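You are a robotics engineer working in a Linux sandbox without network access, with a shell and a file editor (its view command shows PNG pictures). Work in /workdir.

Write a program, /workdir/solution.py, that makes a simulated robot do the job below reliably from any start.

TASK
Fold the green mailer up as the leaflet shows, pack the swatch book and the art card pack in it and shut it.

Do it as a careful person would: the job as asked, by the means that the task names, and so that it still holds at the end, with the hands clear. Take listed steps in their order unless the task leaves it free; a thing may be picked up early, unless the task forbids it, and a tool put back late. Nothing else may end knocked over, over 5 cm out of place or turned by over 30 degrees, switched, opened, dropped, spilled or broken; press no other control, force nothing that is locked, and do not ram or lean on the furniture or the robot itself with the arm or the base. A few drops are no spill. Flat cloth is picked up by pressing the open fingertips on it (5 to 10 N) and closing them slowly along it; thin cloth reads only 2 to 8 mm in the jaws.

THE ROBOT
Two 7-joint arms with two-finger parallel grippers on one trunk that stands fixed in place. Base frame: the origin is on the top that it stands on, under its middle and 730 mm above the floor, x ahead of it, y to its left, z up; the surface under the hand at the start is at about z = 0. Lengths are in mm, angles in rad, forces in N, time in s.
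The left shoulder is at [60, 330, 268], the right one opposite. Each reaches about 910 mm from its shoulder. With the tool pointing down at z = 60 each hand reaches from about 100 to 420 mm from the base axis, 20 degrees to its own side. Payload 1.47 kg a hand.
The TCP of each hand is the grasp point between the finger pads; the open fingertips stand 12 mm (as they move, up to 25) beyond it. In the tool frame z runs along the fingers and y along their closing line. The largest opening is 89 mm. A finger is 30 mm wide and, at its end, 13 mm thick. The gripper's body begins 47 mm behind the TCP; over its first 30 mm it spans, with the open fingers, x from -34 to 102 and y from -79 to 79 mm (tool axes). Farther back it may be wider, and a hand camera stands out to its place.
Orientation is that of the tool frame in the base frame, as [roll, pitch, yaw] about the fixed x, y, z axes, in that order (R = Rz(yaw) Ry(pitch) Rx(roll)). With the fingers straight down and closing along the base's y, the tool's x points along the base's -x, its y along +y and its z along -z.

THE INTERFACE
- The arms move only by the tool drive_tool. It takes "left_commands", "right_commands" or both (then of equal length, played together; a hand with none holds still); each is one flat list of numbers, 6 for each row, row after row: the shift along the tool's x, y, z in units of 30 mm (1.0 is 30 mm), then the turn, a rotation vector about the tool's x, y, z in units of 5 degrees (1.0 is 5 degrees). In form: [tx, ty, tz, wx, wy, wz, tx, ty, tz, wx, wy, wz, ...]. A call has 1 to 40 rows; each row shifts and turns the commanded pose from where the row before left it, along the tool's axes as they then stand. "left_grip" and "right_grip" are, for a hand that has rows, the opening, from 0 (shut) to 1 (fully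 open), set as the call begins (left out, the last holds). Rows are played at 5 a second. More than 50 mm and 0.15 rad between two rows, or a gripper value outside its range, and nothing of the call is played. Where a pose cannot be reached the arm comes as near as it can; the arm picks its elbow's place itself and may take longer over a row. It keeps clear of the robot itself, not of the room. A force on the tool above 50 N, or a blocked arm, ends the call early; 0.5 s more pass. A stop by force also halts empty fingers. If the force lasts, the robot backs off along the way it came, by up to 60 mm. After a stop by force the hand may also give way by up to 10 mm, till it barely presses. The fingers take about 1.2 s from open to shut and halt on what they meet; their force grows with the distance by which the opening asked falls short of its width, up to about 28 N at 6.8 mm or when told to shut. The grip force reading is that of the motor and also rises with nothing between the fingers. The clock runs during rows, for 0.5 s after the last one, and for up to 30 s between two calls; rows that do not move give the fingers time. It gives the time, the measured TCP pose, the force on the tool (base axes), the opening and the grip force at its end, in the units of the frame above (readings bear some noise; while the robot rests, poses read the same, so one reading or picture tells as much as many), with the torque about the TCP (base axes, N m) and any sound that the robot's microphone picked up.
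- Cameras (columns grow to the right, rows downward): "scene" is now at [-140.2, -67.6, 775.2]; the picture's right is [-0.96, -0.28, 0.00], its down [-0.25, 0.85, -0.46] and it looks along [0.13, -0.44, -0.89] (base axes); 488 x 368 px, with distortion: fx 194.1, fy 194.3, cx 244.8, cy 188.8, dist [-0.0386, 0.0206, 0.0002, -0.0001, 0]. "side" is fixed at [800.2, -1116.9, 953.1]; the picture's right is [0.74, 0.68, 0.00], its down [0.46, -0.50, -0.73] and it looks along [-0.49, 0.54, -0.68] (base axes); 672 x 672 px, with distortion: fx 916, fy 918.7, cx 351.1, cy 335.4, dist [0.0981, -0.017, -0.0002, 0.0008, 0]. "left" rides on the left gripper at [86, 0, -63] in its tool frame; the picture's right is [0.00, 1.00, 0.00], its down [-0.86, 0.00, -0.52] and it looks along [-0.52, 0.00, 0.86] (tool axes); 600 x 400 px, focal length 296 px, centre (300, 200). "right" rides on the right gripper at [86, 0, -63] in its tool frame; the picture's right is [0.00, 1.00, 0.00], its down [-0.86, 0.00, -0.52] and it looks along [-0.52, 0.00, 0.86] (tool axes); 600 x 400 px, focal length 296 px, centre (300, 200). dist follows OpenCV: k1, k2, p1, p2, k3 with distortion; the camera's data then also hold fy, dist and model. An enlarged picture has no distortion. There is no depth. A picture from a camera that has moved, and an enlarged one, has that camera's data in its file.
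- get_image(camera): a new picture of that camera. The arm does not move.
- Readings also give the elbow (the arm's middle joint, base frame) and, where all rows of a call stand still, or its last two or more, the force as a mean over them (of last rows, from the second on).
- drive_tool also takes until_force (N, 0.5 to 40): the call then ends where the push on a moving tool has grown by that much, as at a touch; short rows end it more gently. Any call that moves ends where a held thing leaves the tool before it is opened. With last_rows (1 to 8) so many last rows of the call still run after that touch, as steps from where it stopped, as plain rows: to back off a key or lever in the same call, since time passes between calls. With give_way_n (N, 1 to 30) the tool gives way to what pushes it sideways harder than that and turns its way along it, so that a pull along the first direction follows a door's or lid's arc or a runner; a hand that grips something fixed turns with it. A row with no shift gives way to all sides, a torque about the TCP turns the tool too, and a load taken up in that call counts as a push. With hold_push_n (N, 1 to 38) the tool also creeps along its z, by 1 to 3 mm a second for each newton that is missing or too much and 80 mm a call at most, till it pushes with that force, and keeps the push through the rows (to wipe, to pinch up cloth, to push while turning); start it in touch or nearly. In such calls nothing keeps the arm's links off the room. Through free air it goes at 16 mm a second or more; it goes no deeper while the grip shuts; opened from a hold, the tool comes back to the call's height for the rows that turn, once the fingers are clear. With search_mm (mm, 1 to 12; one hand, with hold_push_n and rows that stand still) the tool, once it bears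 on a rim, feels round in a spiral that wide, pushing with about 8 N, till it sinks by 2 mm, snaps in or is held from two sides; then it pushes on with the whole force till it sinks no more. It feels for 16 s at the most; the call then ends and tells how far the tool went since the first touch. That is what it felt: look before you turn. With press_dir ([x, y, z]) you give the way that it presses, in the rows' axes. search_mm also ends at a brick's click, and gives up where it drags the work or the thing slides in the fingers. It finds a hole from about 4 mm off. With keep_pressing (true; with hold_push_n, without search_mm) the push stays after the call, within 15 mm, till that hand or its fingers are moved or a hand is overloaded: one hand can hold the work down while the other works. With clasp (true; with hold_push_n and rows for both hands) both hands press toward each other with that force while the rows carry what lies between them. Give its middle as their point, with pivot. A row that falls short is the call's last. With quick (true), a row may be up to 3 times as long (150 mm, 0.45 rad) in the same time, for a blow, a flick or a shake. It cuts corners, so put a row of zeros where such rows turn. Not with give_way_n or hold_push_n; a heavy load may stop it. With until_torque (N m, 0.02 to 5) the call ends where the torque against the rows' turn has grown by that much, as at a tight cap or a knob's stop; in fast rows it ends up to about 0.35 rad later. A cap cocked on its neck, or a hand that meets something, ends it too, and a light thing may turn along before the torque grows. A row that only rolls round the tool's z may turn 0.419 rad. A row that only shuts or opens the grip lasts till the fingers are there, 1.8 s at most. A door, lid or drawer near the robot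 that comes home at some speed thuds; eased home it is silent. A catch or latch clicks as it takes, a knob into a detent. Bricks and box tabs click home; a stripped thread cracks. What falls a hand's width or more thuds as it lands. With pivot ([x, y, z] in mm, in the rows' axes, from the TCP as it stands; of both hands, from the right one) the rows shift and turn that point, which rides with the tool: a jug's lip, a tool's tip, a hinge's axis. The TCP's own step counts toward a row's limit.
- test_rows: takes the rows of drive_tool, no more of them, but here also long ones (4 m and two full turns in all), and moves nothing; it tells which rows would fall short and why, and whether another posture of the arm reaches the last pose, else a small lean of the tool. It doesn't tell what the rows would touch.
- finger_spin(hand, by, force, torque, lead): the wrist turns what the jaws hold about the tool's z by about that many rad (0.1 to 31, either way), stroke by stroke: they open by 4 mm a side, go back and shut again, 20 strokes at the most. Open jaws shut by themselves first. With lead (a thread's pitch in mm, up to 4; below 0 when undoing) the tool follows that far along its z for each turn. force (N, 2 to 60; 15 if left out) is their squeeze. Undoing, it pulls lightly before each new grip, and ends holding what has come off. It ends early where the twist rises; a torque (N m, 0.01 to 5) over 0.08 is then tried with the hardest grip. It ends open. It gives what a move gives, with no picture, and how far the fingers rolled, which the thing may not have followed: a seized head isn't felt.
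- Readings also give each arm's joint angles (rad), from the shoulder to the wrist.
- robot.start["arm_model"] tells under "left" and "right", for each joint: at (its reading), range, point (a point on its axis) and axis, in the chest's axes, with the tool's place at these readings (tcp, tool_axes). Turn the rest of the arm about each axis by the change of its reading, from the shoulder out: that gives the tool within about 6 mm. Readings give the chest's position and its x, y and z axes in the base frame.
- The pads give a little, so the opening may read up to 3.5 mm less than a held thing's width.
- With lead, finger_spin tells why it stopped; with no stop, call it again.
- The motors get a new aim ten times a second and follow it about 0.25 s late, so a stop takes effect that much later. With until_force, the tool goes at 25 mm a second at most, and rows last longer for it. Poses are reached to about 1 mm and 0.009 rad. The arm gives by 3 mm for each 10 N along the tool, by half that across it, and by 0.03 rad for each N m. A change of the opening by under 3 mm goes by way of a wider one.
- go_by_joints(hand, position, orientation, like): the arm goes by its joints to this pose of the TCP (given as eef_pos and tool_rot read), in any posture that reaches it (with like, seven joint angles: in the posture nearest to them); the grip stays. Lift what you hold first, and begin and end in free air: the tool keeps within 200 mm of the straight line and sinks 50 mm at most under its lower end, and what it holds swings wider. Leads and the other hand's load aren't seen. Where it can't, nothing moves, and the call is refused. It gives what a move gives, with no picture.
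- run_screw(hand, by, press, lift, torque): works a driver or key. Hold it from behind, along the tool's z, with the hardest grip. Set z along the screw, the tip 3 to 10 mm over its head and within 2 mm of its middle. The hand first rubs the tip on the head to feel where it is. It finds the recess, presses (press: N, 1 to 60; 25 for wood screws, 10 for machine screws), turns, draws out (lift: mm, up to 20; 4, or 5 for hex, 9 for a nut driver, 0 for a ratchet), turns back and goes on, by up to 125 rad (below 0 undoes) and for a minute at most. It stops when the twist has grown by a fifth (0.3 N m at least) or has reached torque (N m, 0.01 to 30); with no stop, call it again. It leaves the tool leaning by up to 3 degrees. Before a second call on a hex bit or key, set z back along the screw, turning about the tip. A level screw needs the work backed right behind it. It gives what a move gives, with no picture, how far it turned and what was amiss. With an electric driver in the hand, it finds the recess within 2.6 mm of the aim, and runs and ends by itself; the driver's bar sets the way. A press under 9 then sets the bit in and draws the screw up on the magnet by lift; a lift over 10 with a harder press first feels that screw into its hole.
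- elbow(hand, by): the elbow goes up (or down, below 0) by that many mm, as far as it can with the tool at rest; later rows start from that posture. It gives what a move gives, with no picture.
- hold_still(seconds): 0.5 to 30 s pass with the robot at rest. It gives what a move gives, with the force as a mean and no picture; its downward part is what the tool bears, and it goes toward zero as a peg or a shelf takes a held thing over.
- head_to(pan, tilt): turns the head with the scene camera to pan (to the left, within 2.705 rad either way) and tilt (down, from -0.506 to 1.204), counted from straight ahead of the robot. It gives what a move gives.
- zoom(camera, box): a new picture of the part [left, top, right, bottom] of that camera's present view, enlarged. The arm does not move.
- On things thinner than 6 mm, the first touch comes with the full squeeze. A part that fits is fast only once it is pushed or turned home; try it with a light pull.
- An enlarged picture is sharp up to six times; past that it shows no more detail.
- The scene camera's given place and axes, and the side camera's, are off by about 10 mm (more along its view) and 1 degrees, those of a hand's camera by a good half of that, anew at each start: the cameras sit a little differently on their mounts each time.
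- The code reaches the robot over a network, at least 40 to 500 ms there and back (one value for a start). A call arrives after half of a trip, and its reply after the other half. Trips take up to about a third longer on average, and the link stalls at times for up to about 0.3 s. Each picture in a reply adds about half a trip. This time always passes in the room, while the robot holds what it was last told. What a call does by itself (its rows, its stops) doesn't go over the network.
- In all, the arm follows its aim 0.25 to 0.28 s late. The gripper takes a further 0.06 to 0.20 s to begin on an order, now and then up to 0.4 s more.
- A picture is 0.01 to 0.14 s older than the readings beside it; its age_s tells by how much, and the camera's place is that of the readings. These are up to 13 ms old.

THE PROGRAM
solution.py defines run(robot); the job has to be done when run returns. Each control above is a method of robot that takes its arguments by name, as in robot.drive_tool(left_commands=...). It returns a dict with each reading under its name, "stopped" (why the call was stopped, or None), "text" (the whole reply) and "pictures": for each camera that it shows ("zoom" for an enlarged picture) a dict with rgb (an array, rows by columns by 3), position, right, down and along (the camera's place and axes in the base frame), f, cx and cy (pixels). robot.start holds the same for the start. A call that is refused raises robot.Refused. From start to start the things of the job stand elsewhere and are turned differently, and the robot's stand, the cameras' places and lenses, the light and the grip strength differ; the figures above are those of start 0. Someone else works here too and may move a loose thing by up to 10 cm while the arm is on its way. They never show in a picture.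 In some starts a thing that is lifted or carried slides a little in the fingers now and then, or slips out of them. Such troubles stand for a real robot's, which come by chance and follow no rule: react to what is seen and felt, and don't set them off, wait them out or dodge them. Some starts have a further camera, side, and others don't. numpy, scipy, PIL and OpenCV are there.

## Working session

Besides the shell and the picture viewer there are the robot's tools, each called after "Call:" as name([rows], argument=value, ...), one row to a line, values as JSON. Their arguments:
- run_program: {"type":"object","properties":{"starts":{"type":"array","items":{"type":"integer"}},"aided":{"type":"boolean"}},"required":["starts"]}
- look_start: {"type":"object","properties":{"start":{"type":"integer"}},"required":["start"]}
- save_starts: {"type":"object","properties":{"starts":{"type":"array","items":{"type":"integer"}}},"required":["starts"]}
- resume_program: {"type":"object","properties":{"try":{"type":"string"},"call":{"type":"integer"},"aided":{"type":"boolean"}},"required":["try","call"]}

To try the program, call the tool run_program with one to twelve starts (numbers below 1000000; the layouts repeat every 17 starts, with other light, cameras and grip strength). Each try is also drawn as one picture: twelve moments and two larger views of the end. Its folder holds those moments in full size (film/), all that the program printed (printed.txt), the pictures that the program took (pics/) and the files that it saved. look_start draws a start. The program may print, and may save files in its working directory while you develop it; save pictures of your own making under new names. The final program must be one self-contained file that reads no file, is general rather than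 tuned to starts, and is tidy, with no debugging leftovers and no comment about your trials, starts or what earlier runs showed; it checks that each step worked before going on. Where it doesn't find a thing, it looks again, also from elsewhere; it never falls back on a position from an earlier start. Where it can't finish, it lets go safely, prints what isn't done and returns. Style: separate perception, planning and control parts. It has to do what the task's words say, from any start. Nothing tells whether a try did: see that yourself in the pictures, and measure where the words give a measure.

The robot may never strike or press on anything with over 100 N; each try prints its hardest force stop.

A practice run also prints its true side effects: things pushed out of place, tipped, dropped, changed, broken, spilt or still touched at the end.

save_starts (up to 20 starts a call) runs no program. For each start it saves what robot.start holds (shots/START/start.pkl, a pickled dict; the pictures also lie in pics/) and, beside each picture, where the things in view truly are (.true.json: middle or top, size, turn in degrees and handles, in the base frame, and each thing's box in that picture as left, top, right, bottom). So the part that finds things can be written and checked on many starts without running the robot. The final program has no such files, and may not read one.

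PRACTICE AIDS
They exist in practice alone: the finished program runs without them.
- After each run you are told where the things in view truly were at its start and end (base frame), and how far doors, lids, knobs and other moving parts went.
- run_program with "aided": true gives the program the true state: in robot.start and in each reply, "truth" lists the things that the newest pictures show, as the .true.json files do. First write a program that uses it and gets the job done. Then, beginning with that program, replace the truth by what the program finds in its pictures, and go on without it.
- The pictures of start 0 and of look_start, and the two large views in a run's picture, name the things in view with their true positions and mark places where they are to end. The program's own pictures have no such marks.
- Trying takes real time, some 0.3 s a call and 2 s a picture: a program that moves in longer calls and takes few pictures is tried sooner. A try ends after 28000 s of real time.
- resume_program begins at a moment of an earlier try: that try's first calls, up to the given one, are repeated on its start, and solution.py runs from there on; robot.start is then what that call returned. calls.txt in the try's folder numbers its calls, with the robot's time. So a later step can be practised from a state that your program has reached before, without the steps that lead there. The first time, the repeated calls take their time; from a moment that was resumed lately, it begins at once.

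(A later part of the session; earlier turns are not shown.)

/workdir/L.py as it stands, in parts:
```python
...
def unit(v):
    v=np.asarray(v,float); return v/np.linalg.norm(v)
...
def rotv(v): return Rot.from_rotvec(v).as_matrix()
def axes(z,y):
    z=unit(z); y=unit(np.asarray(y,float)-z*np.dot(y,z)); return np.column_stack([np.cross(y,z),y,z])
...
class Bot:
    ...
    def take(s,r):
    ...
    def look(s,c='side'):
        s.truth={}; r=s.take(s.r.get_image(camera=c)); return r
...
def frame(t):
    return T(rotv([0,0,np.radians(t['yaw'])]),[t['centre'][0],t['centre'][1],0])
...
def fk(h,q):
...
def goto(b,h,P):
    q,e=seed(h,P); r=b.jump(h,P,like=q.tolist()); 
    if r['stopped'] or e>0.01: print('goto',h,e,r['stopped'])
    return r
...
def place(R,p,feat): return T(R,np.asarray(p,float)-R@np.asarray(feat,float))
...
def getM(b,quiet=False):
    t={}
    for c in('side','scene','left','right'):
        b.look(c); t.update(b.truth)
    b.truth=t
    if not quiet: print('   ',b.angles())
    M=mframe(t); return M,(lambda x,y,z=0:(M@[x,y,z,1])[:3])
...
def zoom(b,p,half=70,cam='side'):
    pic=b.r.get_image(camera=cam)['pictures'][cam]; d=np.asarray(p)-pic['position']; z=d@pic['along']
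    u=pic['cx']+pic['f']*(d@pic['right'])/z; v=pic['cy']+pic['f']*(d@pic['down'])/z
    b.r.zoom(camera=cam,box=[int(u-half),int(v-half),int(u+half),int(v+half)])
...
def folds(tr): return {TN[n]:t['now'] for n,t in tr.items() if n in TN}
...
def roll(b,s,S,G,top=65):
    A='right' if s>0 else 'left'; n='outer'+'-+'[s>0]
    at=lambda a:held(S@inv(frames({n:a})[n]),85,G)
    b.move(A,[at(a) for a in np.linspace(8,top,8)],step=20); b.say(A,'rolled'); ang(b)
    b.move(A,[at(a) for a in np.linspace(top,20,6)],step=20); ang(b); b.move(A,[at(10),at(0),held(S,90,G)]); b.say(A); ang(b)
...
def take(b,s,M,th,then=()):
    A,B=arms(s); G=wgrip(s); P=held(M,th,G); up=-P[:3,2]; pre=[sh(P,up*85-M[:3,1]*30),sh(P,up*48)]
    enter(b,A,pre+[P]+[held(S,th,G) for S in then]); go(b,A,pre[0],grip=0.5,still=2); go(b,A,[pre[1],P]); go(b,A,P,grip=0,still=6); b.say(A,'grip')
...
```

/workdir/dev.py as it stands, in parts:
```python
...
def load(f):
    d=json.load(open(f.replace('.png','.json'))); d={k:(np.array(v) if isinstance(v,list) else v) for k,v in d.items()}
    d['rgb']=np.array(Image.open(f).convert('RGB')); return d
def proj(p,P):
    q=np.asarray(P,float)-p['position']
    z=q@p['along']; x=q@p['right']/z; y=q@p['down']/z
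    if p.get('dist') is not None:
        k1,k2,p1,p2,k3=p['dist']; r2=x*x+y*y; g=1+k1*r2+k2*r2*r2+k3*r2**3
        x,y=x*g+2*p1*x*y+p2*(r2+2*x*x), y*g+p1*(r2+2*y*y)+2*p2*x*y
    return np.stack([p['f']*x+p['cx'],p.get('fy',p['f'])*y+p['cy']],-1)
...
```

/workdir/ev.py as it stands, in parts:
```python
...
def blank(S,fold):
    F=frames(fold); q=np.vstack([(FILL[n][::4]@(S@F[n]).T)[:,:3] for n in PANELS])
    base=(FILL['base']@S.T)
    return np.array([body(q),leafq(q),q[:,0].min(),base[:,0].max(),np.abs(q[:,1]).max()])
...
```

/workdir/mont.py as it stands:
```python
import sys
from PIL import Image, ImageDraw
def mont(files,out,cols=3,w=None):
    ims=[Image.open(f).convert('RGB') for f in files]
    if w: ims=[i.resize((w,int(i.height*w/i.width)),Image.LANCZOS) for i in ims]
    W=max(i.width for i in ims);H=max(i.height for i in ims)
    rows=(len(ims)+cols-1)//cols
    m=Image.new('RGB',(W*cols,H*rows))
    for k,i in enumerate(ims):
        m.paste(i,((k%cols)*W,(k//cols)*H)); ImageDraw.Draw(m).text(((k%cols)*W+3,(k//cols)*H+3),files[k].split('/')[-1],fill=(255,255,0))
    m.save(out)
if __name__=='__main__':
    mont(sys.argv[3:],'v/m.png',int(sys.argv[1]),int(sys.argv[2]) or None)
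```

```bash
cd /workdir; ls shots/0 shots/0/pics; cat shots/0/pics/000_scene.json; python3 -c "
import json
d=json.load(open('shots/0/pics/000_scene.true.json'))
for t in (d if isinstance(d,list) else d.get('things',d)): print(str(t)[:260])
"; python3 mont.py 2 800 shots/0/pics/000_scene.png shots/0/pics/000_side.png shots/6/pics/000_left.png shots/6/pics/000_right.png
```

```text
shots/0:
pics
start.pkl

shots/0/pics:
000_left.json
000_left.png
000_left.true.json
000_right.json
000_right.png
000_right.true.json
000_scene.json
000_scene.png
000_scene.true.json
000_side.json
000_side.png
000_side.true.json
{"position": [-140.2, -67.6, 775.2], "right": [-0.9597, -0.2811, 0.0], "down": [-0.2497, 0.8525, -0.4592], "along": [0.1291, -0.4407, -0.8883], "f": 194.1, "cx": 244.8, "cy": 188.8, "fy": 194.3, "dist": [-0.0386, 0.0206, 0.0002, -0.0001, 0], "model": "radial", "age_s": 0.044}{'name': 'green mailer', 'centre': [239.0, -383.0, 2.0], 'size': [176.0, 108.0, 3.0], 'yaw': 114.0, 'tilt': 0, 'foot_top_z': [0.0, 3.0], 'box': [176, 185, 201, 206]}
{'name': 'swatch book', 'centre': [101.0, -643.0, 9.0], 'size': [92.0, 52.0, 18.0], 'yaw': -60.0, 'tilt': 0, 'foot_top_z': [0.0, 18.0], 'box': [228, 140, 242, 158]}
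{'name': 'green mailer inside', 'top': [235.0, -384.0, 3.0], 'size': [132.0, 81.0], 'yaw': 114.0}
{'name': 'art card pack', 'centre': [17.0, -121.0, 9.0], 'size': [92.0, 54.0, 17.0], 'yaw': 112.0, 'tilt': 0, 'foot_top_z': [0.0, 17.0], 'box': [205, 247, 220, 274]}
{'name': 'green mailer left lid wing', 'centre': [125.0, -541.0, 2.0], 'handles': [[124.0, -566.0, 2.0]], 'moves': 'turns', 'axis': [-0.91, -0.4, 0.0], 'pivot': [118.0, -520.0, 2.0], 'now': 0.0, 'shut_open': [90.0, 0.0], 'box': [219, 159, 233, 168]}
{'name': 'green mailer tuck flap', 'centre': [13.0, -482.0, 2.0], 'handles': [[-4.0, -490.0, 2.0]], 'moves': 'turns', 'axis': [-0.4, 0.91, 0.0], 'pivot': [38.0, -471.0, 2.0], 'now': -0.0, 'shut_open': [90.0, 0.0], 'box': [235, 167, 250, 196]}
{'name': 'green mailer left back ear', 'centre': [207.0, -516.0, 2.0], 'handles': [[218.0, -531.0, 2.0]], 'moves': 'turns', 'axis': [-0.91, -0.4, 0.0], 'pivot': [195.0, -495.0, 2.0], 'now': 0.0, 'shut_open': [90.0, 0.0]}
{'name': 'green mailer lid', 'centre': [86.0, -450.0, 2.0], 'moves': 'turns', 'axis': [-0.4, 0.91, 0.0], 'pivot': [134.0, -429.0, 2.0], 'now': -0.0, 'shut_open': [90.0, 0.0], 'box': [228, 167, 238, 197]}
{'name': 'green mailer right front ear', 'centre': [271.0, -250.0, 2.0], 'handles': [[260.0, -235.0, 2.0]], 'moves': 'turns', 'axis': [0.91, 0.4, 0.0], 'pivot': [283.0, -271.0, 2.0], 'now': -0.0, 'shut_open': [90.0, 0.0], 'box': [162, 205, 175, 218]}
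{'name': 'green mailer left inner wall', 'centre': [314.0, -553.0, 2.0], 'handles': [[323.0, -573.0, 2.0]], 'moves': 'turns', 'axis': [-0.91, -0.4, 0.0], 'pivot': [302.0, -526.0, 2.0], 'now': 0.0, 'shut_open': [90.0, 0.0]}
{'name': 'green mailer left wall top', 'centre': [301.0, -523.0, 2.0], 'moves': 'turns', 'axis': [-0.91, -0.4, 0.0], 'pivot': [299.0, -519.0, 2.0], 'now': 0.0, 'shut_open': [90.0, 0.0]}
{'name': 'green mailer left outer wall', 'centre': [287.0, -492.0, 2.0], 'moves': 'turns', 'axis': [-0.91, -0.4, 0.0], 'pivot': [274.0, -464.0, 2.0], 'now': -0.0, 'shut_open': [90.0, 0.0]}
{'name': 'green mailer back wall', 'centre': [161.0, -417.0, 2.0], 'moves': 'turns', 'axis': [-0.4, 0.91, 0.0], 'pivot': [189.0, -405.0, 2.0], 'now': -0.0, 'shut_open': [90.0, 0.0], 'box': [200, 190, 206, 203]}
{'name': 'green mailer front wall', 'centre': [316.0, -349.0, 2.0], 'moves': 'turns', 'axis': [0.4, -0.91, 0.0], 'pivot': [288.0, -361.0, 2.0], 'now': 0.0, 'shut_open': [90.0, 0.0], 'box': [162, 179, 176, 207]}
{'name': 'mailer leaflet', 'centre': [-201.0, -443.0, 133.0], 'size': [420.0, 193.0, 265.0], 'yaw': 88.0, 'tilt': 0, 'foot_top_z': [0.0, 265.0], 'box': [251, 125, 329, 257]}
{'name': 'green mailer right inner wall', 'centre': [164.0, -213.0, 2.0], 'handles': [[155.0, -192.0, 2.0]], 'moves': 'turns', 'axis': [0.91, 0.4, 0.0], 'pivot': [176.0, -240.0, 2.0], 'now': 0.0, 'shut_open': [90.0, 0.0], 'box': [176, 219, 200, 236]}
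```

View /workdir/v/m.png

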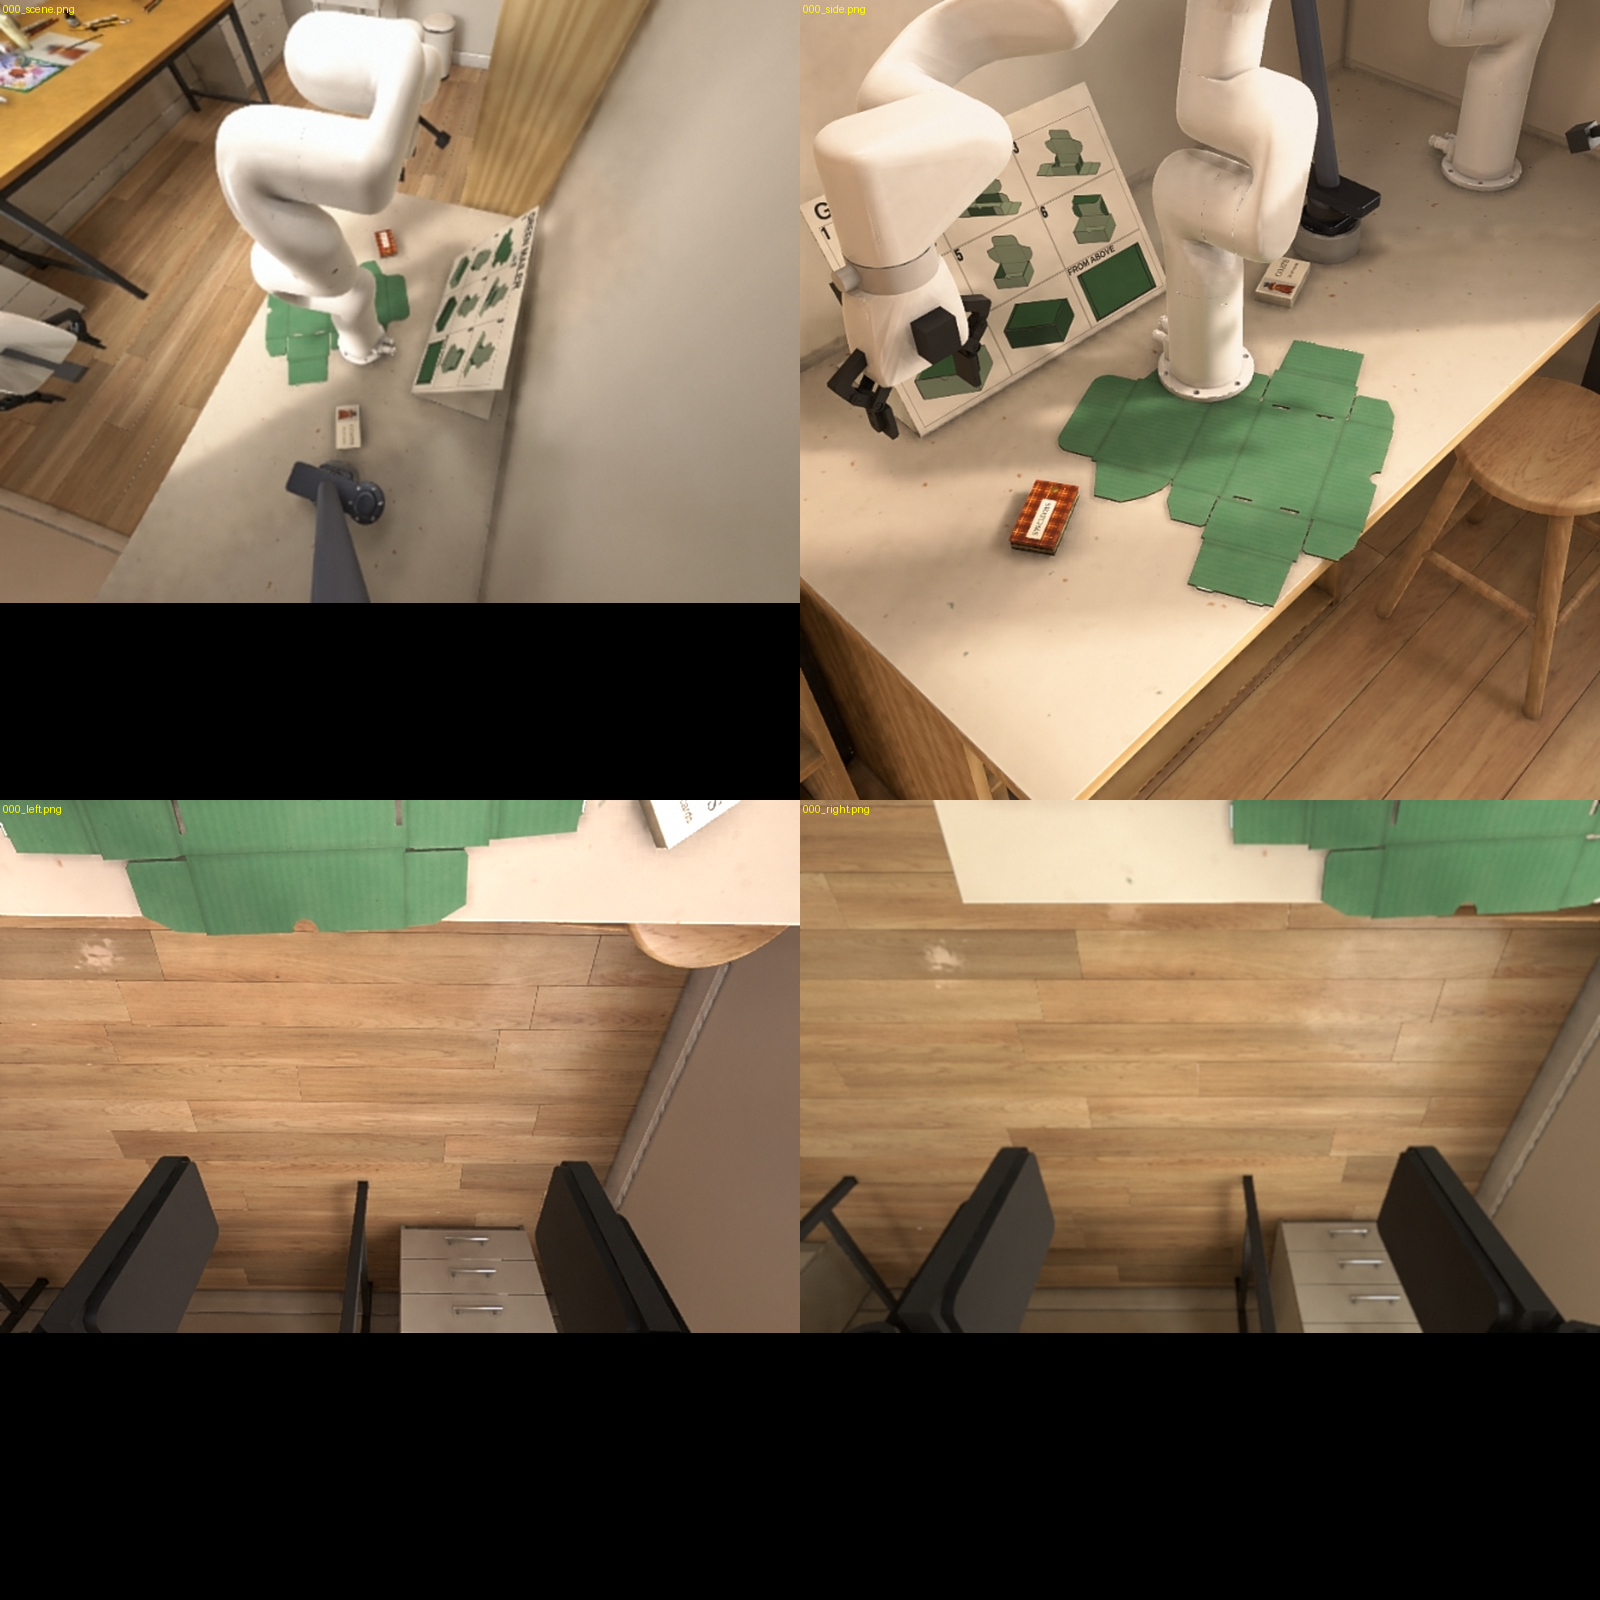

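```bash
cd /workdir
cat > exp.py <<'E'
def aim(h,c,p):
    """tool pose whose camera sits at c and looks at p, camera side toward robot"""
    v=unit(np.array(p,float)-c); y=unit(np.cross(Z,v)); a=np.radians(20)
    R=axes(rotv(y*a)@v,y)
    if R[2,0]<0: R=axes(rotv(-y*a)@v,-y)
    return place(R,c,[86,0,-63])
def job(b):
    b.take(b.r.head_to(pan=0,tilt=1.1)); M,W=getM(b)
    zoom(b,W(0,0,60),55,'scene')
    for h,s in(('left',1),('right',-1)):
        P=aim(h,np.array([340.,190*s,270]),W(0,0,50)); print(P)
        goto(b,h,P); b.look(h)
    zoom(b,W(0,0,60),55,'scene'); b.look('side')
E
sh mk; python3 - <<'E'
import json,glob
for k in range(17):
    S={}
    for f in glob.glob(f'shots/{k}/pics/*.true.json'):
        d=json.load(open(f))
        for t in (d if isinstance(d,list) else d.get('things',d)):
            if t['name'] in('green mailer','swatch book','art card pack'): S[t['name'][:5]]=(t['size'],t['foot_top_z'])
    import pickle; s=pickle.load(open(f'shots/{k}/start.pkl','rb')); p=s['pictures']
    print(k,list(S.values()),[(c,round(p[c]['f']),p[c]['rgb'].shape[:2]) for c in('scene','left')],s['chest position'], p['scene'].get('model'))
E
```

```text
0 [([176.0, 108.0, 3.0], [0.0, 3.0]), ([92.0, 52.0, 18.0], [0.0, 18.0]), ([92.0, 54.0, 17.0], [0.0, 17.0])] [('scene', 194, (368, 488)), ('left', 296, (400, 600))] [-0.1, -0.0, 268.2] radial
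1 [([176.0, 108.0, 3.0], [0.0, 3.0]), ([92.0, 52.0, 18.0], [0.0, 18.0]), ([92.0, 54.0, 17.0], [0.0, 17.0])] [('scene', 235, (368, 488)), ('left', 296, (400, 600))] [0.1, 0.0, 268.0] radial
2 [([176.0, 108.0, 3.0], [0.0, 3.0]), ([92.0, 52.0, 18.0], [0.0, 18.0]), ([92.0, 54.0, 17.0], [0.0, 17.0])] [('scene', 190, (368, 488)), ('left', 296, (400, 600))] [0.0, 0.1, 267.9] radial
3 [([176.0, 108.0, 3.0], [0.0, 3.0]), ([92.0, 52.0, 18.0], [0.0, 18.0]), ([92.0, 54.0, 17.0], [0.0, 17.0])] [('scene', 256, (368, 488)), ('left', 296, (400, 600))] [0.1, 0.0, 268.0] radial
4 [([176.0, 108.0, 3.0], [0.0, 3.0]), ([92.0, 52.0, 18.0], [0.0, 18.0]), ([92.0, 54.0, 17.0], [0.0, 17.0])] [('scene', 203, (368, 488)), ('left', 296, (400, 600))] [0.0, -0.0, 268.0] radial
5 [([176.0, 108.0, 3.0], [0.0, 3.0]), ([92.0, 52.0, 18.0], [0.0, 18.0]), ([92.0, 54.0, 17.0], [0.0, 17.0])] [('scene', 207, (368, 488)), ('left', 296, (400, 600))] [-0.1, 0.2, 268.0] radial
6 [([176.0, 108.0, 3.0], [0.0, 3.0]), ([92.0, 52.0, 18.0], [0.0, 18.0]), ([92.0, 54.0, 17.0], [0.0, 17.0])] [('scene', 200, (368, 488)), ('left', 296, (400, 600))] [0.0, 0.1, 268.0] radial
7 [([176.0, 108.0, 3.0], [0.0, 3.0]), ([92.0, 52.0, 18.0], [0.0, 18.0]), ([92.0, 54.0, 17.0], [0.0, 17.0])] [('scene', 213, (368, 488)), ('left', 296, (400, 600))] [-0.0, 0.2, 268.2] radial
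8 [([176.0, 108.0, 3.0], [0.0, 3.0]), ([92.0, 52.0, 18.0], [0.0, 18.0]), ([92.0, 54.0, 17.0], [0.0, 17.0])] [('scene', 190, (368, 488)), ('left', 296, (400, 600))] [0.0, 0.2, 268.2] radial
9 [([176.0, 108.0, 3.0], [0.0, 3.0]), ([92.0, 52.0, 18.0], [0.0, 18.0]), ([92.0, 54.0, 17.0], [0.0, 17.0])] [('scene', 203, (368, 488)), ('left', 296, (400, 600))] [-0.0, 0.2, 268.0] radial
10 [([176.0, 108.0, 3.0], [0.0, 3.0]), ([92.0, 52.0, 18.0], [0.0, 18.0]), ([92.0, 54.0, 17.0], [0.0, 17.0])] [('scene', 208, (368, 488)), ('left', 296, (400, 600))] [0.1, 0.1, 267.9] radial
11 [([176.0, 108.0, 3.0], [0.0, 3.0]), ([92.0, 52.0, 18.0], [0.0, 18.0]), ([92.0, 54.0, 17.0], [0.0, 17.0])] [('scene', 253, (368, 488)), ('left', 296, (400, 600))] [-0.1, 0.0, 268.0] radial
12 [([176.0, 108.0, 3.0], [0.0, 3.0]), ([92.0, 52.0, 18.0], [0.0, 18.0]), ([92.0, 54.0, 17.0], [0.0, 17.0])] [('scene', 249, (368, 488)), ('left', 296, (400, 600))] [0.0, 0.1, 267.8] radial
13 [([176.0, 108.0, 3.0], [0.0, 3.0]), ([92.0, 52.0, 18.0], [0.0, 18.0]), ([92.0, 54.0, 17.0], [0.0, 17.0])] [('scene', 198, (368, 488)), ('left', 296, (400, 600))] [-0.1, -0.0, 268.0] radial
14 [([176.0, 108.0, 3.0], [0.0, 3.0]), ([92.0, 52.0, 18.0], [0.0, 18.0]), ([92.0, 54.0, 17.0], [0.0, 17.0])] [('scene', 209, (368, 488)), ('left', 296, (400, 600))] [0.1, -0.1, 268.0] radial
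15 [([176.0, 108.0, 3.0], [0.0, 3.0]), ([92.0, 52.0, 18.0], [0.0, 18.0]), ([92.0, 54.0, 17.0], [0.0, 17.0])] [('scene', 200, (368, 488)), ('left', 296, (400, 600))] [-0.0, -0.0, 267.7] radial
16 [([176.0, 108.0, 3.0], [0.0, 3.0]), ([92.0, 52.0, 18.0], [0.0, 18.0]), ([92.0, 54.0, 17.0], [0.0, 17.0])] [('scene', 235, (368, 488)), ('left', 296, (400, 600))] [0.0, -0.1, 268.0] radial
```

Call:
resume_program(try="063_start6", call=491, aided=true)

```text
start 6: the program ran to its end; ended at 717 s after 14 calls; force stops 0; side effects: none; picture: runs/066_start6/film.png
truly, at the start (base frame, mm): green mailer middle [265.0, -9.0, 2.0], turned 92.0 degrees; swatch book middle [246.0, -392.0, 9.0], turned 88.0 degrees; green mailer inside top [261.0, -9.0, 3.0], turned 92.0 degrees; art card pack middle [262.0, 266.0, 9.0], turned 38.0 degrees; green mailer right front ear middle [344.0, 104.0, 2.0], turned to -0.0 degrees (shut 90.0, open 0.0); green mailer front wall middle [349.0, -5.0, 2.0], turned to -0.0 degrees (shut 90.0, open 0.0); green mailer right outer wall middle [260.0, 110.0, 2.0], turned to -0.0 degrees (shut 90.0, open 0.0); green mailer right wall top middle [259.0, 144.0, 2.0], turned to 0.0 degrees (shut 90.0, open 0.0); green mailer right inner wall middle [257.0, 177.0, 2.0], turned to 0.0 degrees (shut 90.0, open 0.0); green mailer left front ear middle [353.0, -114.0, 2.0], turned to -0.0 degrees (shut 90.0, open 0.0); green mailer left inner wall middle [273.0, -195.0, 2.0], turned to 0.0 degrees (shut 90.0, open 0.0); green mailer right back ear middle [178.0, 96.0, 2.0], turned to 0.0 degrees (shut 90.0, open 0.0); green mailer left wall top middle [272.0, -161.0, 2.0], turned to 0.0 degrees (shut 90.0, open 0.0); green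 mailer back wall middle [181.0, -12.0, 2.0], turned to -0.0 degrees (shut 90.0, open 0.0); green mailer left outer wall middle [271.0, -128.0, 2.0], turned to -0.0 degrees (shut 90.0, open 0.0); green mailer left back ear middle [187.0, -121.0, 2.0], turned to 0.0 degrees (shut 90.0, open 0.0)
truly, at the end (base frame, mm): green mailer middle [240.0, 71.0, 2.0], turned 90.0 degrees; swatch book middle [239.0, 35.0, 12.0], turned 179.0 degrees; green mailer inside top [236.0, 71.0, 3.0], turned 90.0 degrees; art card pack middle [239.0, 103.0, 12.0], turned 1.0 degrees; green mailer right wall top middle [239.0, 156.0, 63.0], turned to 86.9 degrees (shut 90.0, open 0.0); green mailer right lid wing middle [208.0, 147.0, 116.0], turned to 92.1 degrees (shut 90.0, open 0.0); green mailer right front ear middle [271.0, 157.0, 32.0], turned to 89.4 degrees (shut 90.0, open 0.0); green mailer right outer wall middle [239.0, 160.0, 32.0], turned to 89.5 degrees (shut 90.0, open 0.0); green mailer right inner wall middle [239.0, 153.0, 33.0], turned to 92.5 degrees (shut 90.0, open 0.0); green mailer tuck flap middle [207.0, 71.0, 184.0], turned to 52.3 degrees (shut 90.0, open 0.0); green mailer front wall middle [295.0, 72.0, 32.0], turned to 87.0 degrees (shut 90.0, open 0.0); green mailer lid middle [186.0, 71.0, 115.0], turned to -0.8 degrees (shut 90.0, open 0.0); green mailer left wall top middle [241.0, -14.0, 63.0], turned to 88.5 degrees (shut 90.0, open 0.0); green mailer left lid wing middle [209.0, -5.0, 116.0], turned to 91.9 degrees (shut 90.0, open 0.0); green mailer left front ear middle [272.0, -14.0, 32.0], turned to 89.4 degrees (shut 90.0, open 0.0); green mailer left outer wall middle [241.0, -17.0, 32.0], turned to 89.5 degrees (shut 90.0, open 0.0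)
truly, parts that move: green mailer right front ear turns from 90 (shut) to 0 (open) degrees: -0 at the start, -0 to 89.4 on the way, 89.4 at the end; green mailer front wall turns from 90 (shut) to 0 (open) degrees: -0 at the start, -0 to 87 on the way, 87 at the end; green mailer right outer wall turns from 90 (shut) to 0 (open) degrees: -0 at the start, -0 to 89.5 on the way, 89.5 at the end; green mailer right wall top turns from 90 (shut) to 0 (open) degrees: 0 at the start, 0 to 86.9 on the way, 86.9 at the end; green mailer right inner wall turns from 90 (shut) to 0 (open) degrees: 0 at the start, 0 to 92.5 on the way, 92.5 at the end; green mailer left front ear turns from 90 (shut) to 0 (open) degrees: -0 at the start, -0 to 89.4 on the way, 89.4 at the end; green mailer left inner wall turns from 90 (shut) to 0 (open) degrees: 0 at the start, 0 to 90.8 on the way, 90.8 at the end; green mailer right back ear turns from 90 (shut) to 0 (open) degrees: 0 at the start, 0 to 0 on the way, 0 at the end
    front=87 back=90 tuck=52 fear+=89 wing+=92 outer+=90 top+=87 inner+=92 wing-=92 outer-=90 top-=88 ?bear+,bear-,fear-,inner- M=[240.0, 71.0, 2.0] 90.0 tilt 0
[[ -0.4  -0.8  -0.5 338.3]
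 [ -0.4   0.6  -0.6 187.9]
 [  0.8  -0.   -0.6 163.4]
 [  0.    0.    0.    1. ]]
[[  -0.1    0.9   -0.3  328.2]
 [   0.3    0.4    0.9 -159.2]
 [   1.     0.    -0.3  168.6]
 [   0.     0.     0.     1. ]]
```

```bash
cd /workdir; ls runs/066_start6/pics | tail -40 | grep png | tr '\n' ' '; cat runs/066_start6/calls.txt | tail -15 | cut -c1-120
```

```text
554_side.png 555_scene.png 556_left.png 557_right.png 558_scene.png 559_zoom.png 561_left.png 563_right.png 564_scene.png 565_zoom.png 566_side.png 491 699.9 s go_by_joints
492 701.2 s head_to
493 701.5 s get_image
494 701.8 s get_image
495 702.2 s get_image
496 702.5 s get_image
497 702.9 s get_image
498 703.2 s zoom
499 709.3 s go_by_joints
500 709.5 s get_image
501 715.7 s go_by_joints
502 715.9 s get_image
503 716.3 s get_image
504 716.6 s zoom
505 717.0 s get_image
```

```bash
cd /workdir; P=runs/066_start6/pics; python3 mont.py 2 700 $P/559_zoom.png $P/565_zoom.png $P/561_left.png $P/563_right.png; cat $P/559_zoom.json; python3 -c "
from PIL import Image; print(Image.open('$P/559_zoom.png').size)"
```

```text
{"position": [-90.0, -0.1, 774.7], "right": [-0.0016, -1.0, 0.0], "down": [-0.8911, 0.0014, -0.4538], "along": [0.4538, -0.0007, -0.8911], "f": 672.8, "cx": 307.8, "cy": 161.7, "age_s": 0.034}(488, 372)
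```

View /workdir/v/m.png

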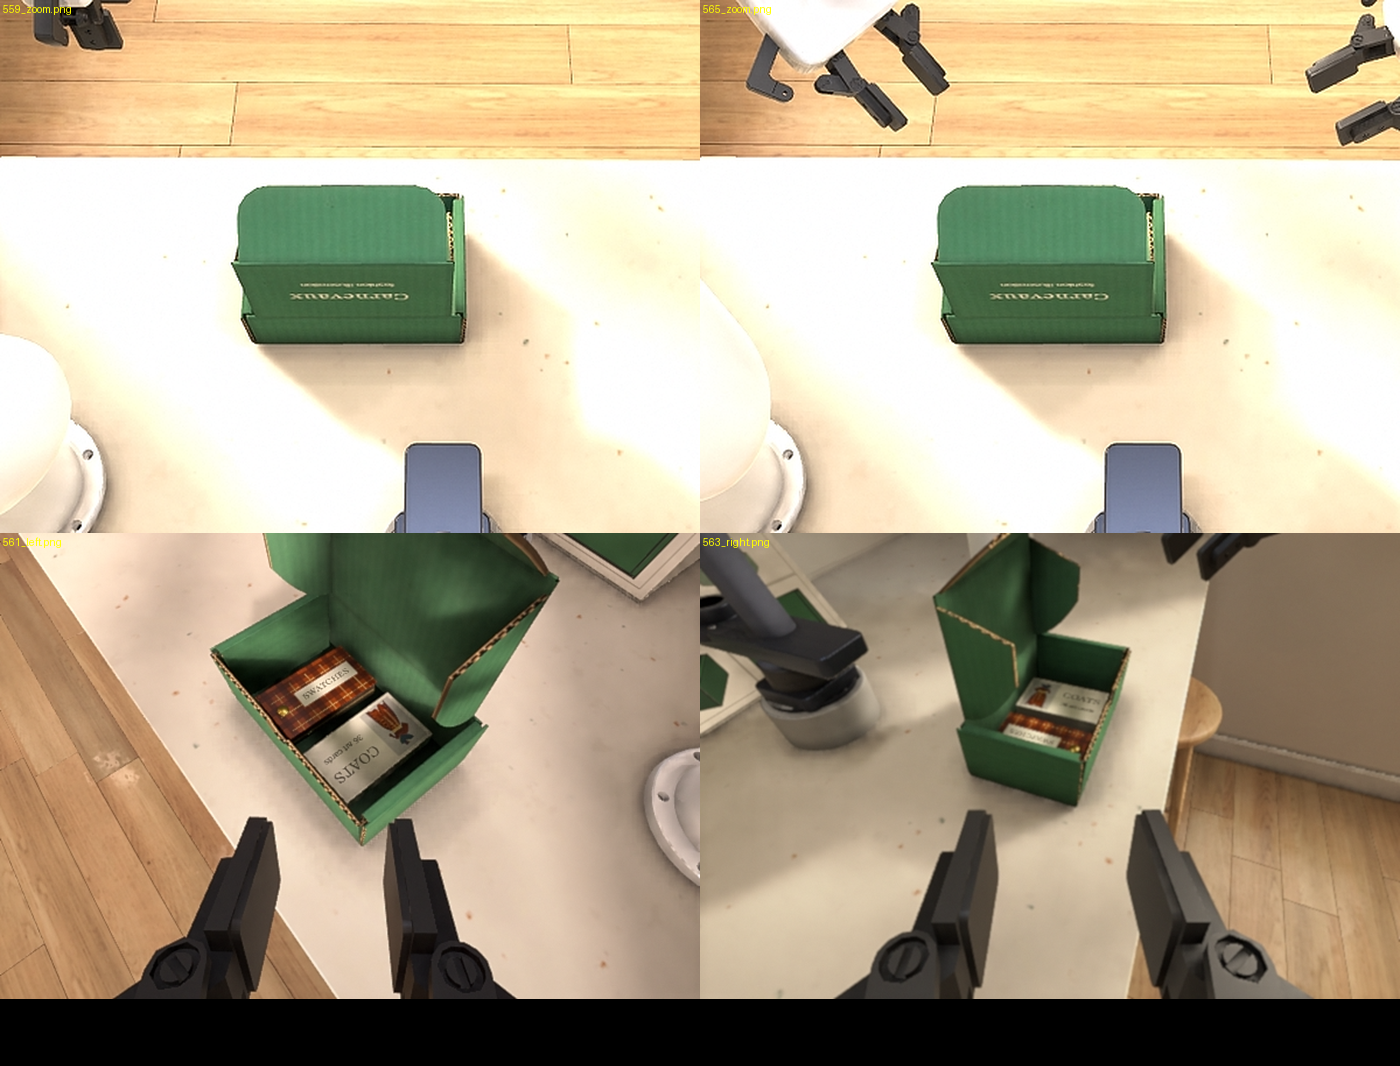

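```bash
mkdir -p /workdir/src /workdir/dv; cd /workdir; cat > src/00_geometry.py <<'E'
"""Fold the green mailer, pack the swatch book and the art card pack in it, and shut it.

Parts: geometry, models, perception, planning, control, and the job itself.
Lengths are in mm and angles in degrees, joint angles in rad. Poses are 4 x 4 matrices.
An arm or a side of the box is +1 (left) or -1 (right).
"""
from dataclasses import dataclass, field, replace
from itertools import product

import cv2
import numpy as np
from numpy.linalg import inv, norm
from scipy.spatial.transform import Rotation


class Trouble(Exception):
    """A step could not be planned or did not go as planned."""


# ======================================================================================
# Geometry
# ======================================================================================

X, Y, Z = np.eye(3)


def unit(v):
    return np.asarray(v, float) / norm(v)


def turn(axis, angle):
    return Rotation.from_rotvec(np.asarray(axis, float) * np.radians(angle)).as_matrix()


def heading(angle):
    return np.array([np.cos(np.radians(angle)), np.sin(np.radians(angle)), 0.0])


def bearing(v):
    return np.degrees(np.arctan2(v[1], v[0]))


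def wrap(angle, period=360):
    return (angle + period / 2) % period - period / 2


def pose(axes=np.eye(3), position=(0, 0, 0)):
    out = np.eye(4)
    out[:3, :3], out[:3, 3] = axes, position
    return out


def flat_pose(x, y, yaw):
    return pose(turn(Z, yaw), (x, y, 0))


def turn_about(point, axis, angle):
    axes = turn(axis, angle)
    return pose(axes, point - axes @ point)


def moved(frame, shift):
    return pose(frame[:3, :3], frame[:3, 3] + shift)


def placed(axes, point, feature):
    """The pose with these axes that brings its own point `feature` to `point`."""
    return pose(axes, np.asarray(point, float) - axes @ np.asarray(feature, float))


def apply(frame, points):
    return np.asarray(points, float) @ frame[:3, :3].T + frame[:3, 3]


def axes_from(z, y):
    z = unit(z)
    y = unit(y - z * np.dot(y, z))
    return np.column_stack([np.cross(y, z), y, z])


def difference(a, b):
    """Shift (base axes) and rotation vector (a's axes) that lead from pose a to pose b."""
    return b[:3, 3] - a[:3, 3], Rotation.from_matrix(a[:3, :3].T @ b[:3, :3]).as_rotvec()


def subdivided(way, step, angle):
    """The way with poses put in between, at most `step` mm and `angle` rad apart."""
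    out = [way[0]]
    for a, b in zip(way, way[1:]):
        shift, spin = difference(a, b)
        n = max(1, int(np.ceil(max(norm(shift) / step, norm(spin) / angle) - 1e-6)))
        parts = np.arange(1, n + 1)[:, None] / n
        spins = Rotation.from_rotvec(parts * spin).as_matrix()
        out += [pose(a[:3, :3] @ r, a[:3, 3] + k * shift) for r, k in zip(spins, parts)]
    return out


def segment_distance(points, a, b):
    along = np.clip((points - a) @ (b - a) / np.dot(b - a, b - a), 0, 1)
    return norm(points - a - along[..., None] * (b - a), axis=-1)


def block_corners(block):
    return np.array(list(product(block[0:2], block[2:4], block[4:6])), float)


def block_distance(points, blocks):
    """Signed distance of each point to the nearest block (x0, x1, y0, y1, z0, z1)."""
    out = np.maximum(blocks[:, 0::2] - points[..., None, :], points[..., None, :] - blocks[:, 1::2])
    return (norm(np.maximum(out, 0), axis=-1) + np.minimum(out.max(-1), 0)).min(-1)


E
cat > src/10_models.py <<'E'
# ======================================================================================
# Models: the robot
# ======================================================================================

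ARM_NAME = {1: "left", -1: "right"}
LINKS = np.array([[0, 0, 0], [0, 0, 0], [0, 0, 293], [52.5, 0, 0], [-77.5, 0, 342.5],
                  [0, 0, 0], [-76, 0, 97]], float)
FLANGE_TO_TCP = 149.8
JOINT_LOW = np.array([-3.054, -2.024, -3.054, -0.052, -3.054, -1.658, -3.054])
JOINT_HIGH = np.array([3.054, 2.059, 3.054, 3.159, 3.054, 3.106, 3.054])
FULL_OPENING = 89.0
HAND_CAMERA = np.array([86.0, 0, -63])
MAST = [(np.array([0.0, 0, 0]), np.array([0.0, 0, 55]), 47),
        (np.array([-25.0, 0, 78]), np.array([50.0, 0, 78]), 34),
        (np.array([10.0, 0, 90]), np.array([-150.0, 0, 700]), 22)]


def shoulder(arm):
    return np.array([60.0, 330.0 * arm, 268.0])


def column(arm):
    """The fixed post under a shoulder as a capsule."""
    return shoulder(arm) * [1, 1, 0], shoulder(arm), 63


def kinematics(arm, joints):
    """Tool axes, TCP, joint axes and joint points for a batch of postures (n x 7)."""
    n = len(joints)
    axes, point = np.tile(np.eye(3), (n, 1, 1)), np.tile(shoulder(arm), (n, 1))
    joint_axes, joint_points = np.empty((n, 7, 3)), np.empty((n, 7, 3))
    cos, sin = np.cos(joints)[..., None], np.sin(joints)[..., None]
    for i in range(7):
        point = point + axes @ LINKS[i]
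        a, b, about, sign = (2, 0, 1, 1) if i % 2 else (0, 1, 2, -arm)
        joint_axes[:, i], joint_points[:, i] = sign * axes[:, :, about], point
        u, v = axes[:, :, a].copy(), axes[:, :, b].copy()
        axes[:, :, a] = cos[:, i] * u + sign * sin[:, i] * v
        axes[:, :, b] = cos[:, i] * v - sign * sin[:, i] * u
    return axes * [-1, -1, 1], point + axes[:, :, 2] * FLANGE_TO_TCP, joint_axes, joint_points


def arm_balls(arm, joints):
    """Centres (n x k x 3) and radii of balls that fill an arm from shoulder to palm."""
    axes, tcp, joint_axes, points = kinematics(arm, joints)
    forearm_start = points[:, 4] + joint_axes[:, 4] * 300 * arm
    spine = [(points[:, 1], 65), (points[:, 2], 60), (points[:, 3], 60), (forearm_start, 52),
             (points[:, 5], 48), (points[:, 6] - axes[:, :, 2] * 97, 48), (tcp - axes[:, :, 2] * 95, 48)]
    centres, radii = [], []
    for ((a, ra), (b, rb)), count in zip(zip(spine, spine[1:]), (7, 2, 2, 8, 2, 5)):
        for k in np.arange(1, count + 1) / count:
            centres.append(a + k * (b - a))
            radii.append(ra + k * (rb - ra))
    return np.stack(centres, 1), np.array(radii)


def tip_length(opening):
    """How far the fingertips stand beyond the TCP."""
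    return np.sqrt(55 ** 2 - (opening / 2 - 8.985) ** 2) - 29.84


TIP = tip_length(0)


def hand_blocks(opening):
    """The gripper with its camera as blocks in the tool frame."""
    t, o = tip_length(opening), opening / 2
    blocks = [[-22, 28, -51, 51, -100, -47], [-31, 36, -52, 52, -165, -100], [-56, -30, -15, 15, -124, -80],
              [70, 108, -15, 15, -100, -50], [31, 80, -8, 8, -130, -85]]
    finger = [(16, o, o + 6.3, t - 40, t), (8, o, o + 13, t - 40, t - 8), (14, o, o + 16, t - 55, t - 40),
              (14, o + 4, o + 30, t - 68, t - 54), (7, 64, 85, -76, -44), (7, 50, 70, -90, -72)]
    for side, (x, y0, y1, z0, z1) in product((1, -1), finger):
        blocks.append([-x, x, *sorted((side * y0, side * y1)), z0, z1])
    return np.array(blocks, float)


def hand_points(opening):
    return np.vstack([block_corners(block) for block in hand_blocks(opening)])


# ======================================================================================
# Models: the mailer and the things that go in it
# ======================================================================================
# The mailer's frame lies under the middle of its base: x along the long side, y toward
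# the lid. Each panel is described where it lies in the flat blank.

CARD = 3.0
HALF_LENGTH, HALF_DEPTH = 88.3, 54.0
FRONT_EDGE, LID_CREASE, TUCK_CREASE, TUCK_EDGE = -114.0, 115.2, 219.5, 274.0
EAR_CREASE, WING_CREASE, FLAP_EDGE = 84.8, 77.0, 217.4
BLANK_MIDDLE = np.array([0.0, 45, 0])
ITEM_SIZE = np.array([92.0, 53.0, 17.5])


@dataclass
class Panel:
    parent: str
    hinge: np.ndarray
    axis: np.ndarray
    outline: np.ndarray

    def samples(self, step):
        """Points that cover the panel's middle plane, its rim included."""
        low, high = self.outline.min(0), self.outline.max(0)
        contour = self.outline.astype(np.float32)
        points = [p for p in product(np.arange(low[0], high[0], step), np.arange(low[1], high[1], step))
                  if cv2.pointPolygonTest(contour, p, False) > 0]
        for a, b in zip(self.outline, np.roll(self.outline, -1, 0)):
            points += list(np.linspace(a, b, int(norm(b - a) / step) + 1, endpoint=False))
        return np.column_stack([points, np.full(len(points), CARD / 2)])


def sided(name, side):
    return f"{name} {ARM_NAME[side]}"


def make_panels():
    """The panels, parents first, with outlines that run counter-clockwise."""
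    def panel(parent, hinge, axis, outline):
        outline = np.array(outline, float)
        if cv2.contourArea(outline.astype(np.float32), True) < 0:
            outline = outline[::-1]
        return Panel(parent, np.array([*hinge, CARD / 2]), axis, outline)

    def symmetric(half, flip):
        return half + [tuple(np.multiply(p, flip)) for p in half[::-1]]

    def across(*half):
        return symmetric(list(half), (-1, 1))

    panels = {
        "base": panel("", (0, 0), X, across((HALF_LENGTH, -HALF_DEPTH), (HALF_LENGTH, HALF_DEPTH))),
        "front": panel("base", (0, -HALF_DEPTH), -X, across(
            (EAR_CREASE, -HALF_DEPTH), (EAR_CREASE, FRONT_EDGE), (10, FRONT_EDGE), (8.5, -108.5), (3.5, -104.5))),
        "back": panel("base", (0, HALF_DEPTH), X, across((EAR_CREASE, HALF_DEPTH), (EAR_CREASE, LID_CREASE))),
        "lid": panel("back", (0, LID_CREASE), X, across((WING_CREASE, LID_CREASE), (WING_CREASE, TUCK_CREASE))),
        "tuck": panel("lid", (0, TUCK_CREASE), X, across((72.5, TUCK_CREASE), (72.5, 254), (67, 268), (53, TUCK_EDGE))),
    }
    ear = [(EAR_CREASE, 56), (133.5, 56), (133.5, 97.5), (109.3, 110.5), (EAR_CREASE, 113)]
    wing = [(WING_CREASE, 117), (88, 119), (100, 126), (116, 141), (128, 161), (128, 194), (WING_CREASE, 212)]
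    inner = [(156.1, 51), (213.5, 48), (213.5, 38), (FLAP_EDGE, 38), (FLAP_EDGE, 18), (213.5, 18)]
    for side in (1, -1):
        for name, parent, outline in (
                ("back ear", "back", ear),
                ("front ear", "front", [(x, -y) for x, y in ear]),
                ("wing", "lid", wing),
                ("outer", "base", symmetric([(HALF_LENGTH, HALF_DEPTH), (149.3, HALF_DEPTH)], (1, -1))),
                ("top", sided("outer", side), symmetric([(149.3, 51), (156.1, 51)], (1, -1))),
                ("inner", sided("top", side), symmetric(inner, (1, -1)))):
            panels[sided(name, side)] = panel(parent, (side * outline[0][0], 0), -side * Y,
                                              [(side * x, y) for x, y in outline])
    return panels


PANELS = make_panels()
FOLDS = list(PANELS)[1:]
PANEL_POINTS = {name: panel.samples(12) for name, panel in PANELS.items()}


def panel_frame(name, folds):
    """Takes a panel from its place in the flat blank to its place at these folds."""
    panel = PANELS[name]
    if not panel.parent:
        return np.eye(4)
    return panel_frame(panel.parent, folds) @ turn_about(panel.hinge, panel.axis, folds.get(name, 0))


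@dataclass
class Mailer:
    frame: np.ndarray
    folds: dict = field(default_factory=lambda: dict.fromkeys(FOLDS, 0.0))

    @property
    def centre(self):
        return self.frame[:3, 3]

    @property
    def yaw(self):
        return bearing(self.frame[:3, 0])

    def folded(self, folds):
        return Mailer(self.frame, {**self.folds, **folds})

    def frames(self):
        out = {}
        for name, panel in PANELS.items():
            out[name] = (out[panel.parent] @ turn_about(panel.hinge, panel.axis, self.folds[name])
                         if panel.parent else self.frame)
        return out

    def points(self):
        return np.vstack([apply(frame, PANEL_POINTS[name]) for name, frame in self.frames().items()])


E
cat > dv/tools.py <<'E'
import sys, glob, pickle, json, time
sys.path.insert(0,'/workdir')
from PIL import Image
def build(upto='99'):
    g={}
    import types
    m=types.ModuleType('S'); sys.modules['S']=m
    src=''.join(open(f).read() for f in sorted(glob.glob('/workdir/src/*.py')) if f.split('/')[-1][:2]<=upto)
    open('/tmp/S.py','w').write(src)
    exec(compile(src,'/tmp/S.py','exec'),m.__dict__)
    import numpy as np; np.set_printoptions(precision=2,suppress=True,linewidth=200)
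    return m
def start(k): return pickle.load(open(f'/workdir/shots/{k}/start.pkl','rb'))
def sheet(ims,cols,w=None,out='/workdir/v/m.png'):
    import numpy as np, cv2
    if w: ims=[cv2.resize(i,(w,int(i.shape[0]*w/i.shape[1])),interpolation=cv2.INTER_AREA if w<i.shape[1] else cv2.INTER_CUBIC) for i in ims]
    ims=[np.dstack([i]*3) if i.ndim==2 else i for i in ims]
    H=max(i.shape[0] for i in ims); W=max(i.shape[1] for i in ims); R=-(-len(ims)//cols)
    S=np.zeros((R*H,cols*W,3),np.uint8)
    for k,i in enumerate(ims): S[k//cols*H:k//cols*H+i.shape[0],k%cols*W:k%cols*W+i.shape[1]]=i
    Image.fromarray(S).save(out)
E
cat > t1.py <<'E'
from dv.tools import *
S=build(); from S import *
import dev, L
ims=[]
for k in range(17):
    s=start(k)
    for arm in(1,-1):
        h=ARM_NAME[arm]; q=np.array(s[h+'_joint angles']); R,p,_,_=kinematics(arm,q[None]); P=L.fk(h,q)[0]
        assert np.allclose(P[:3,:3],R[0]) and np.allclose(P[:3,3],p[0])
    if 'side' in s['pictures'] and len(ims)<4 and k in(0,5,6,7,11,13,15):
        pic=s['pictures']['side']; pic={a:np.array(b) if isinstance(b,list) else b for a,b in pic.items()}; im=pic['rgb'].copy()
        def ball(c,r,col):
            z=(c-pic['position'])@pic['along']; u=dev.proj(pic,c); cv2.circle(im,tuple(int(x) for x in u),int(pic['f']*r/z),col,1)
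        for arm in(1,-1):
            C,Rr=arm_balls(arm,np.array([s[ARM_NAME[arm]+'_joint angles']]))
            for c,r in zip(C[0],Rr): ball(c,r,(255,0,0))
        for a,b,r in MAST+[column(1),column(-1)]:
            for c in np.linspace(a,b,int(norm(b-a)/40)+2): ball(c,r,(0,255,255))
        ims.append(im); print(k)
sheet(ims,2)
E
python3 t1.py
```

```text
0
5
6
7
```

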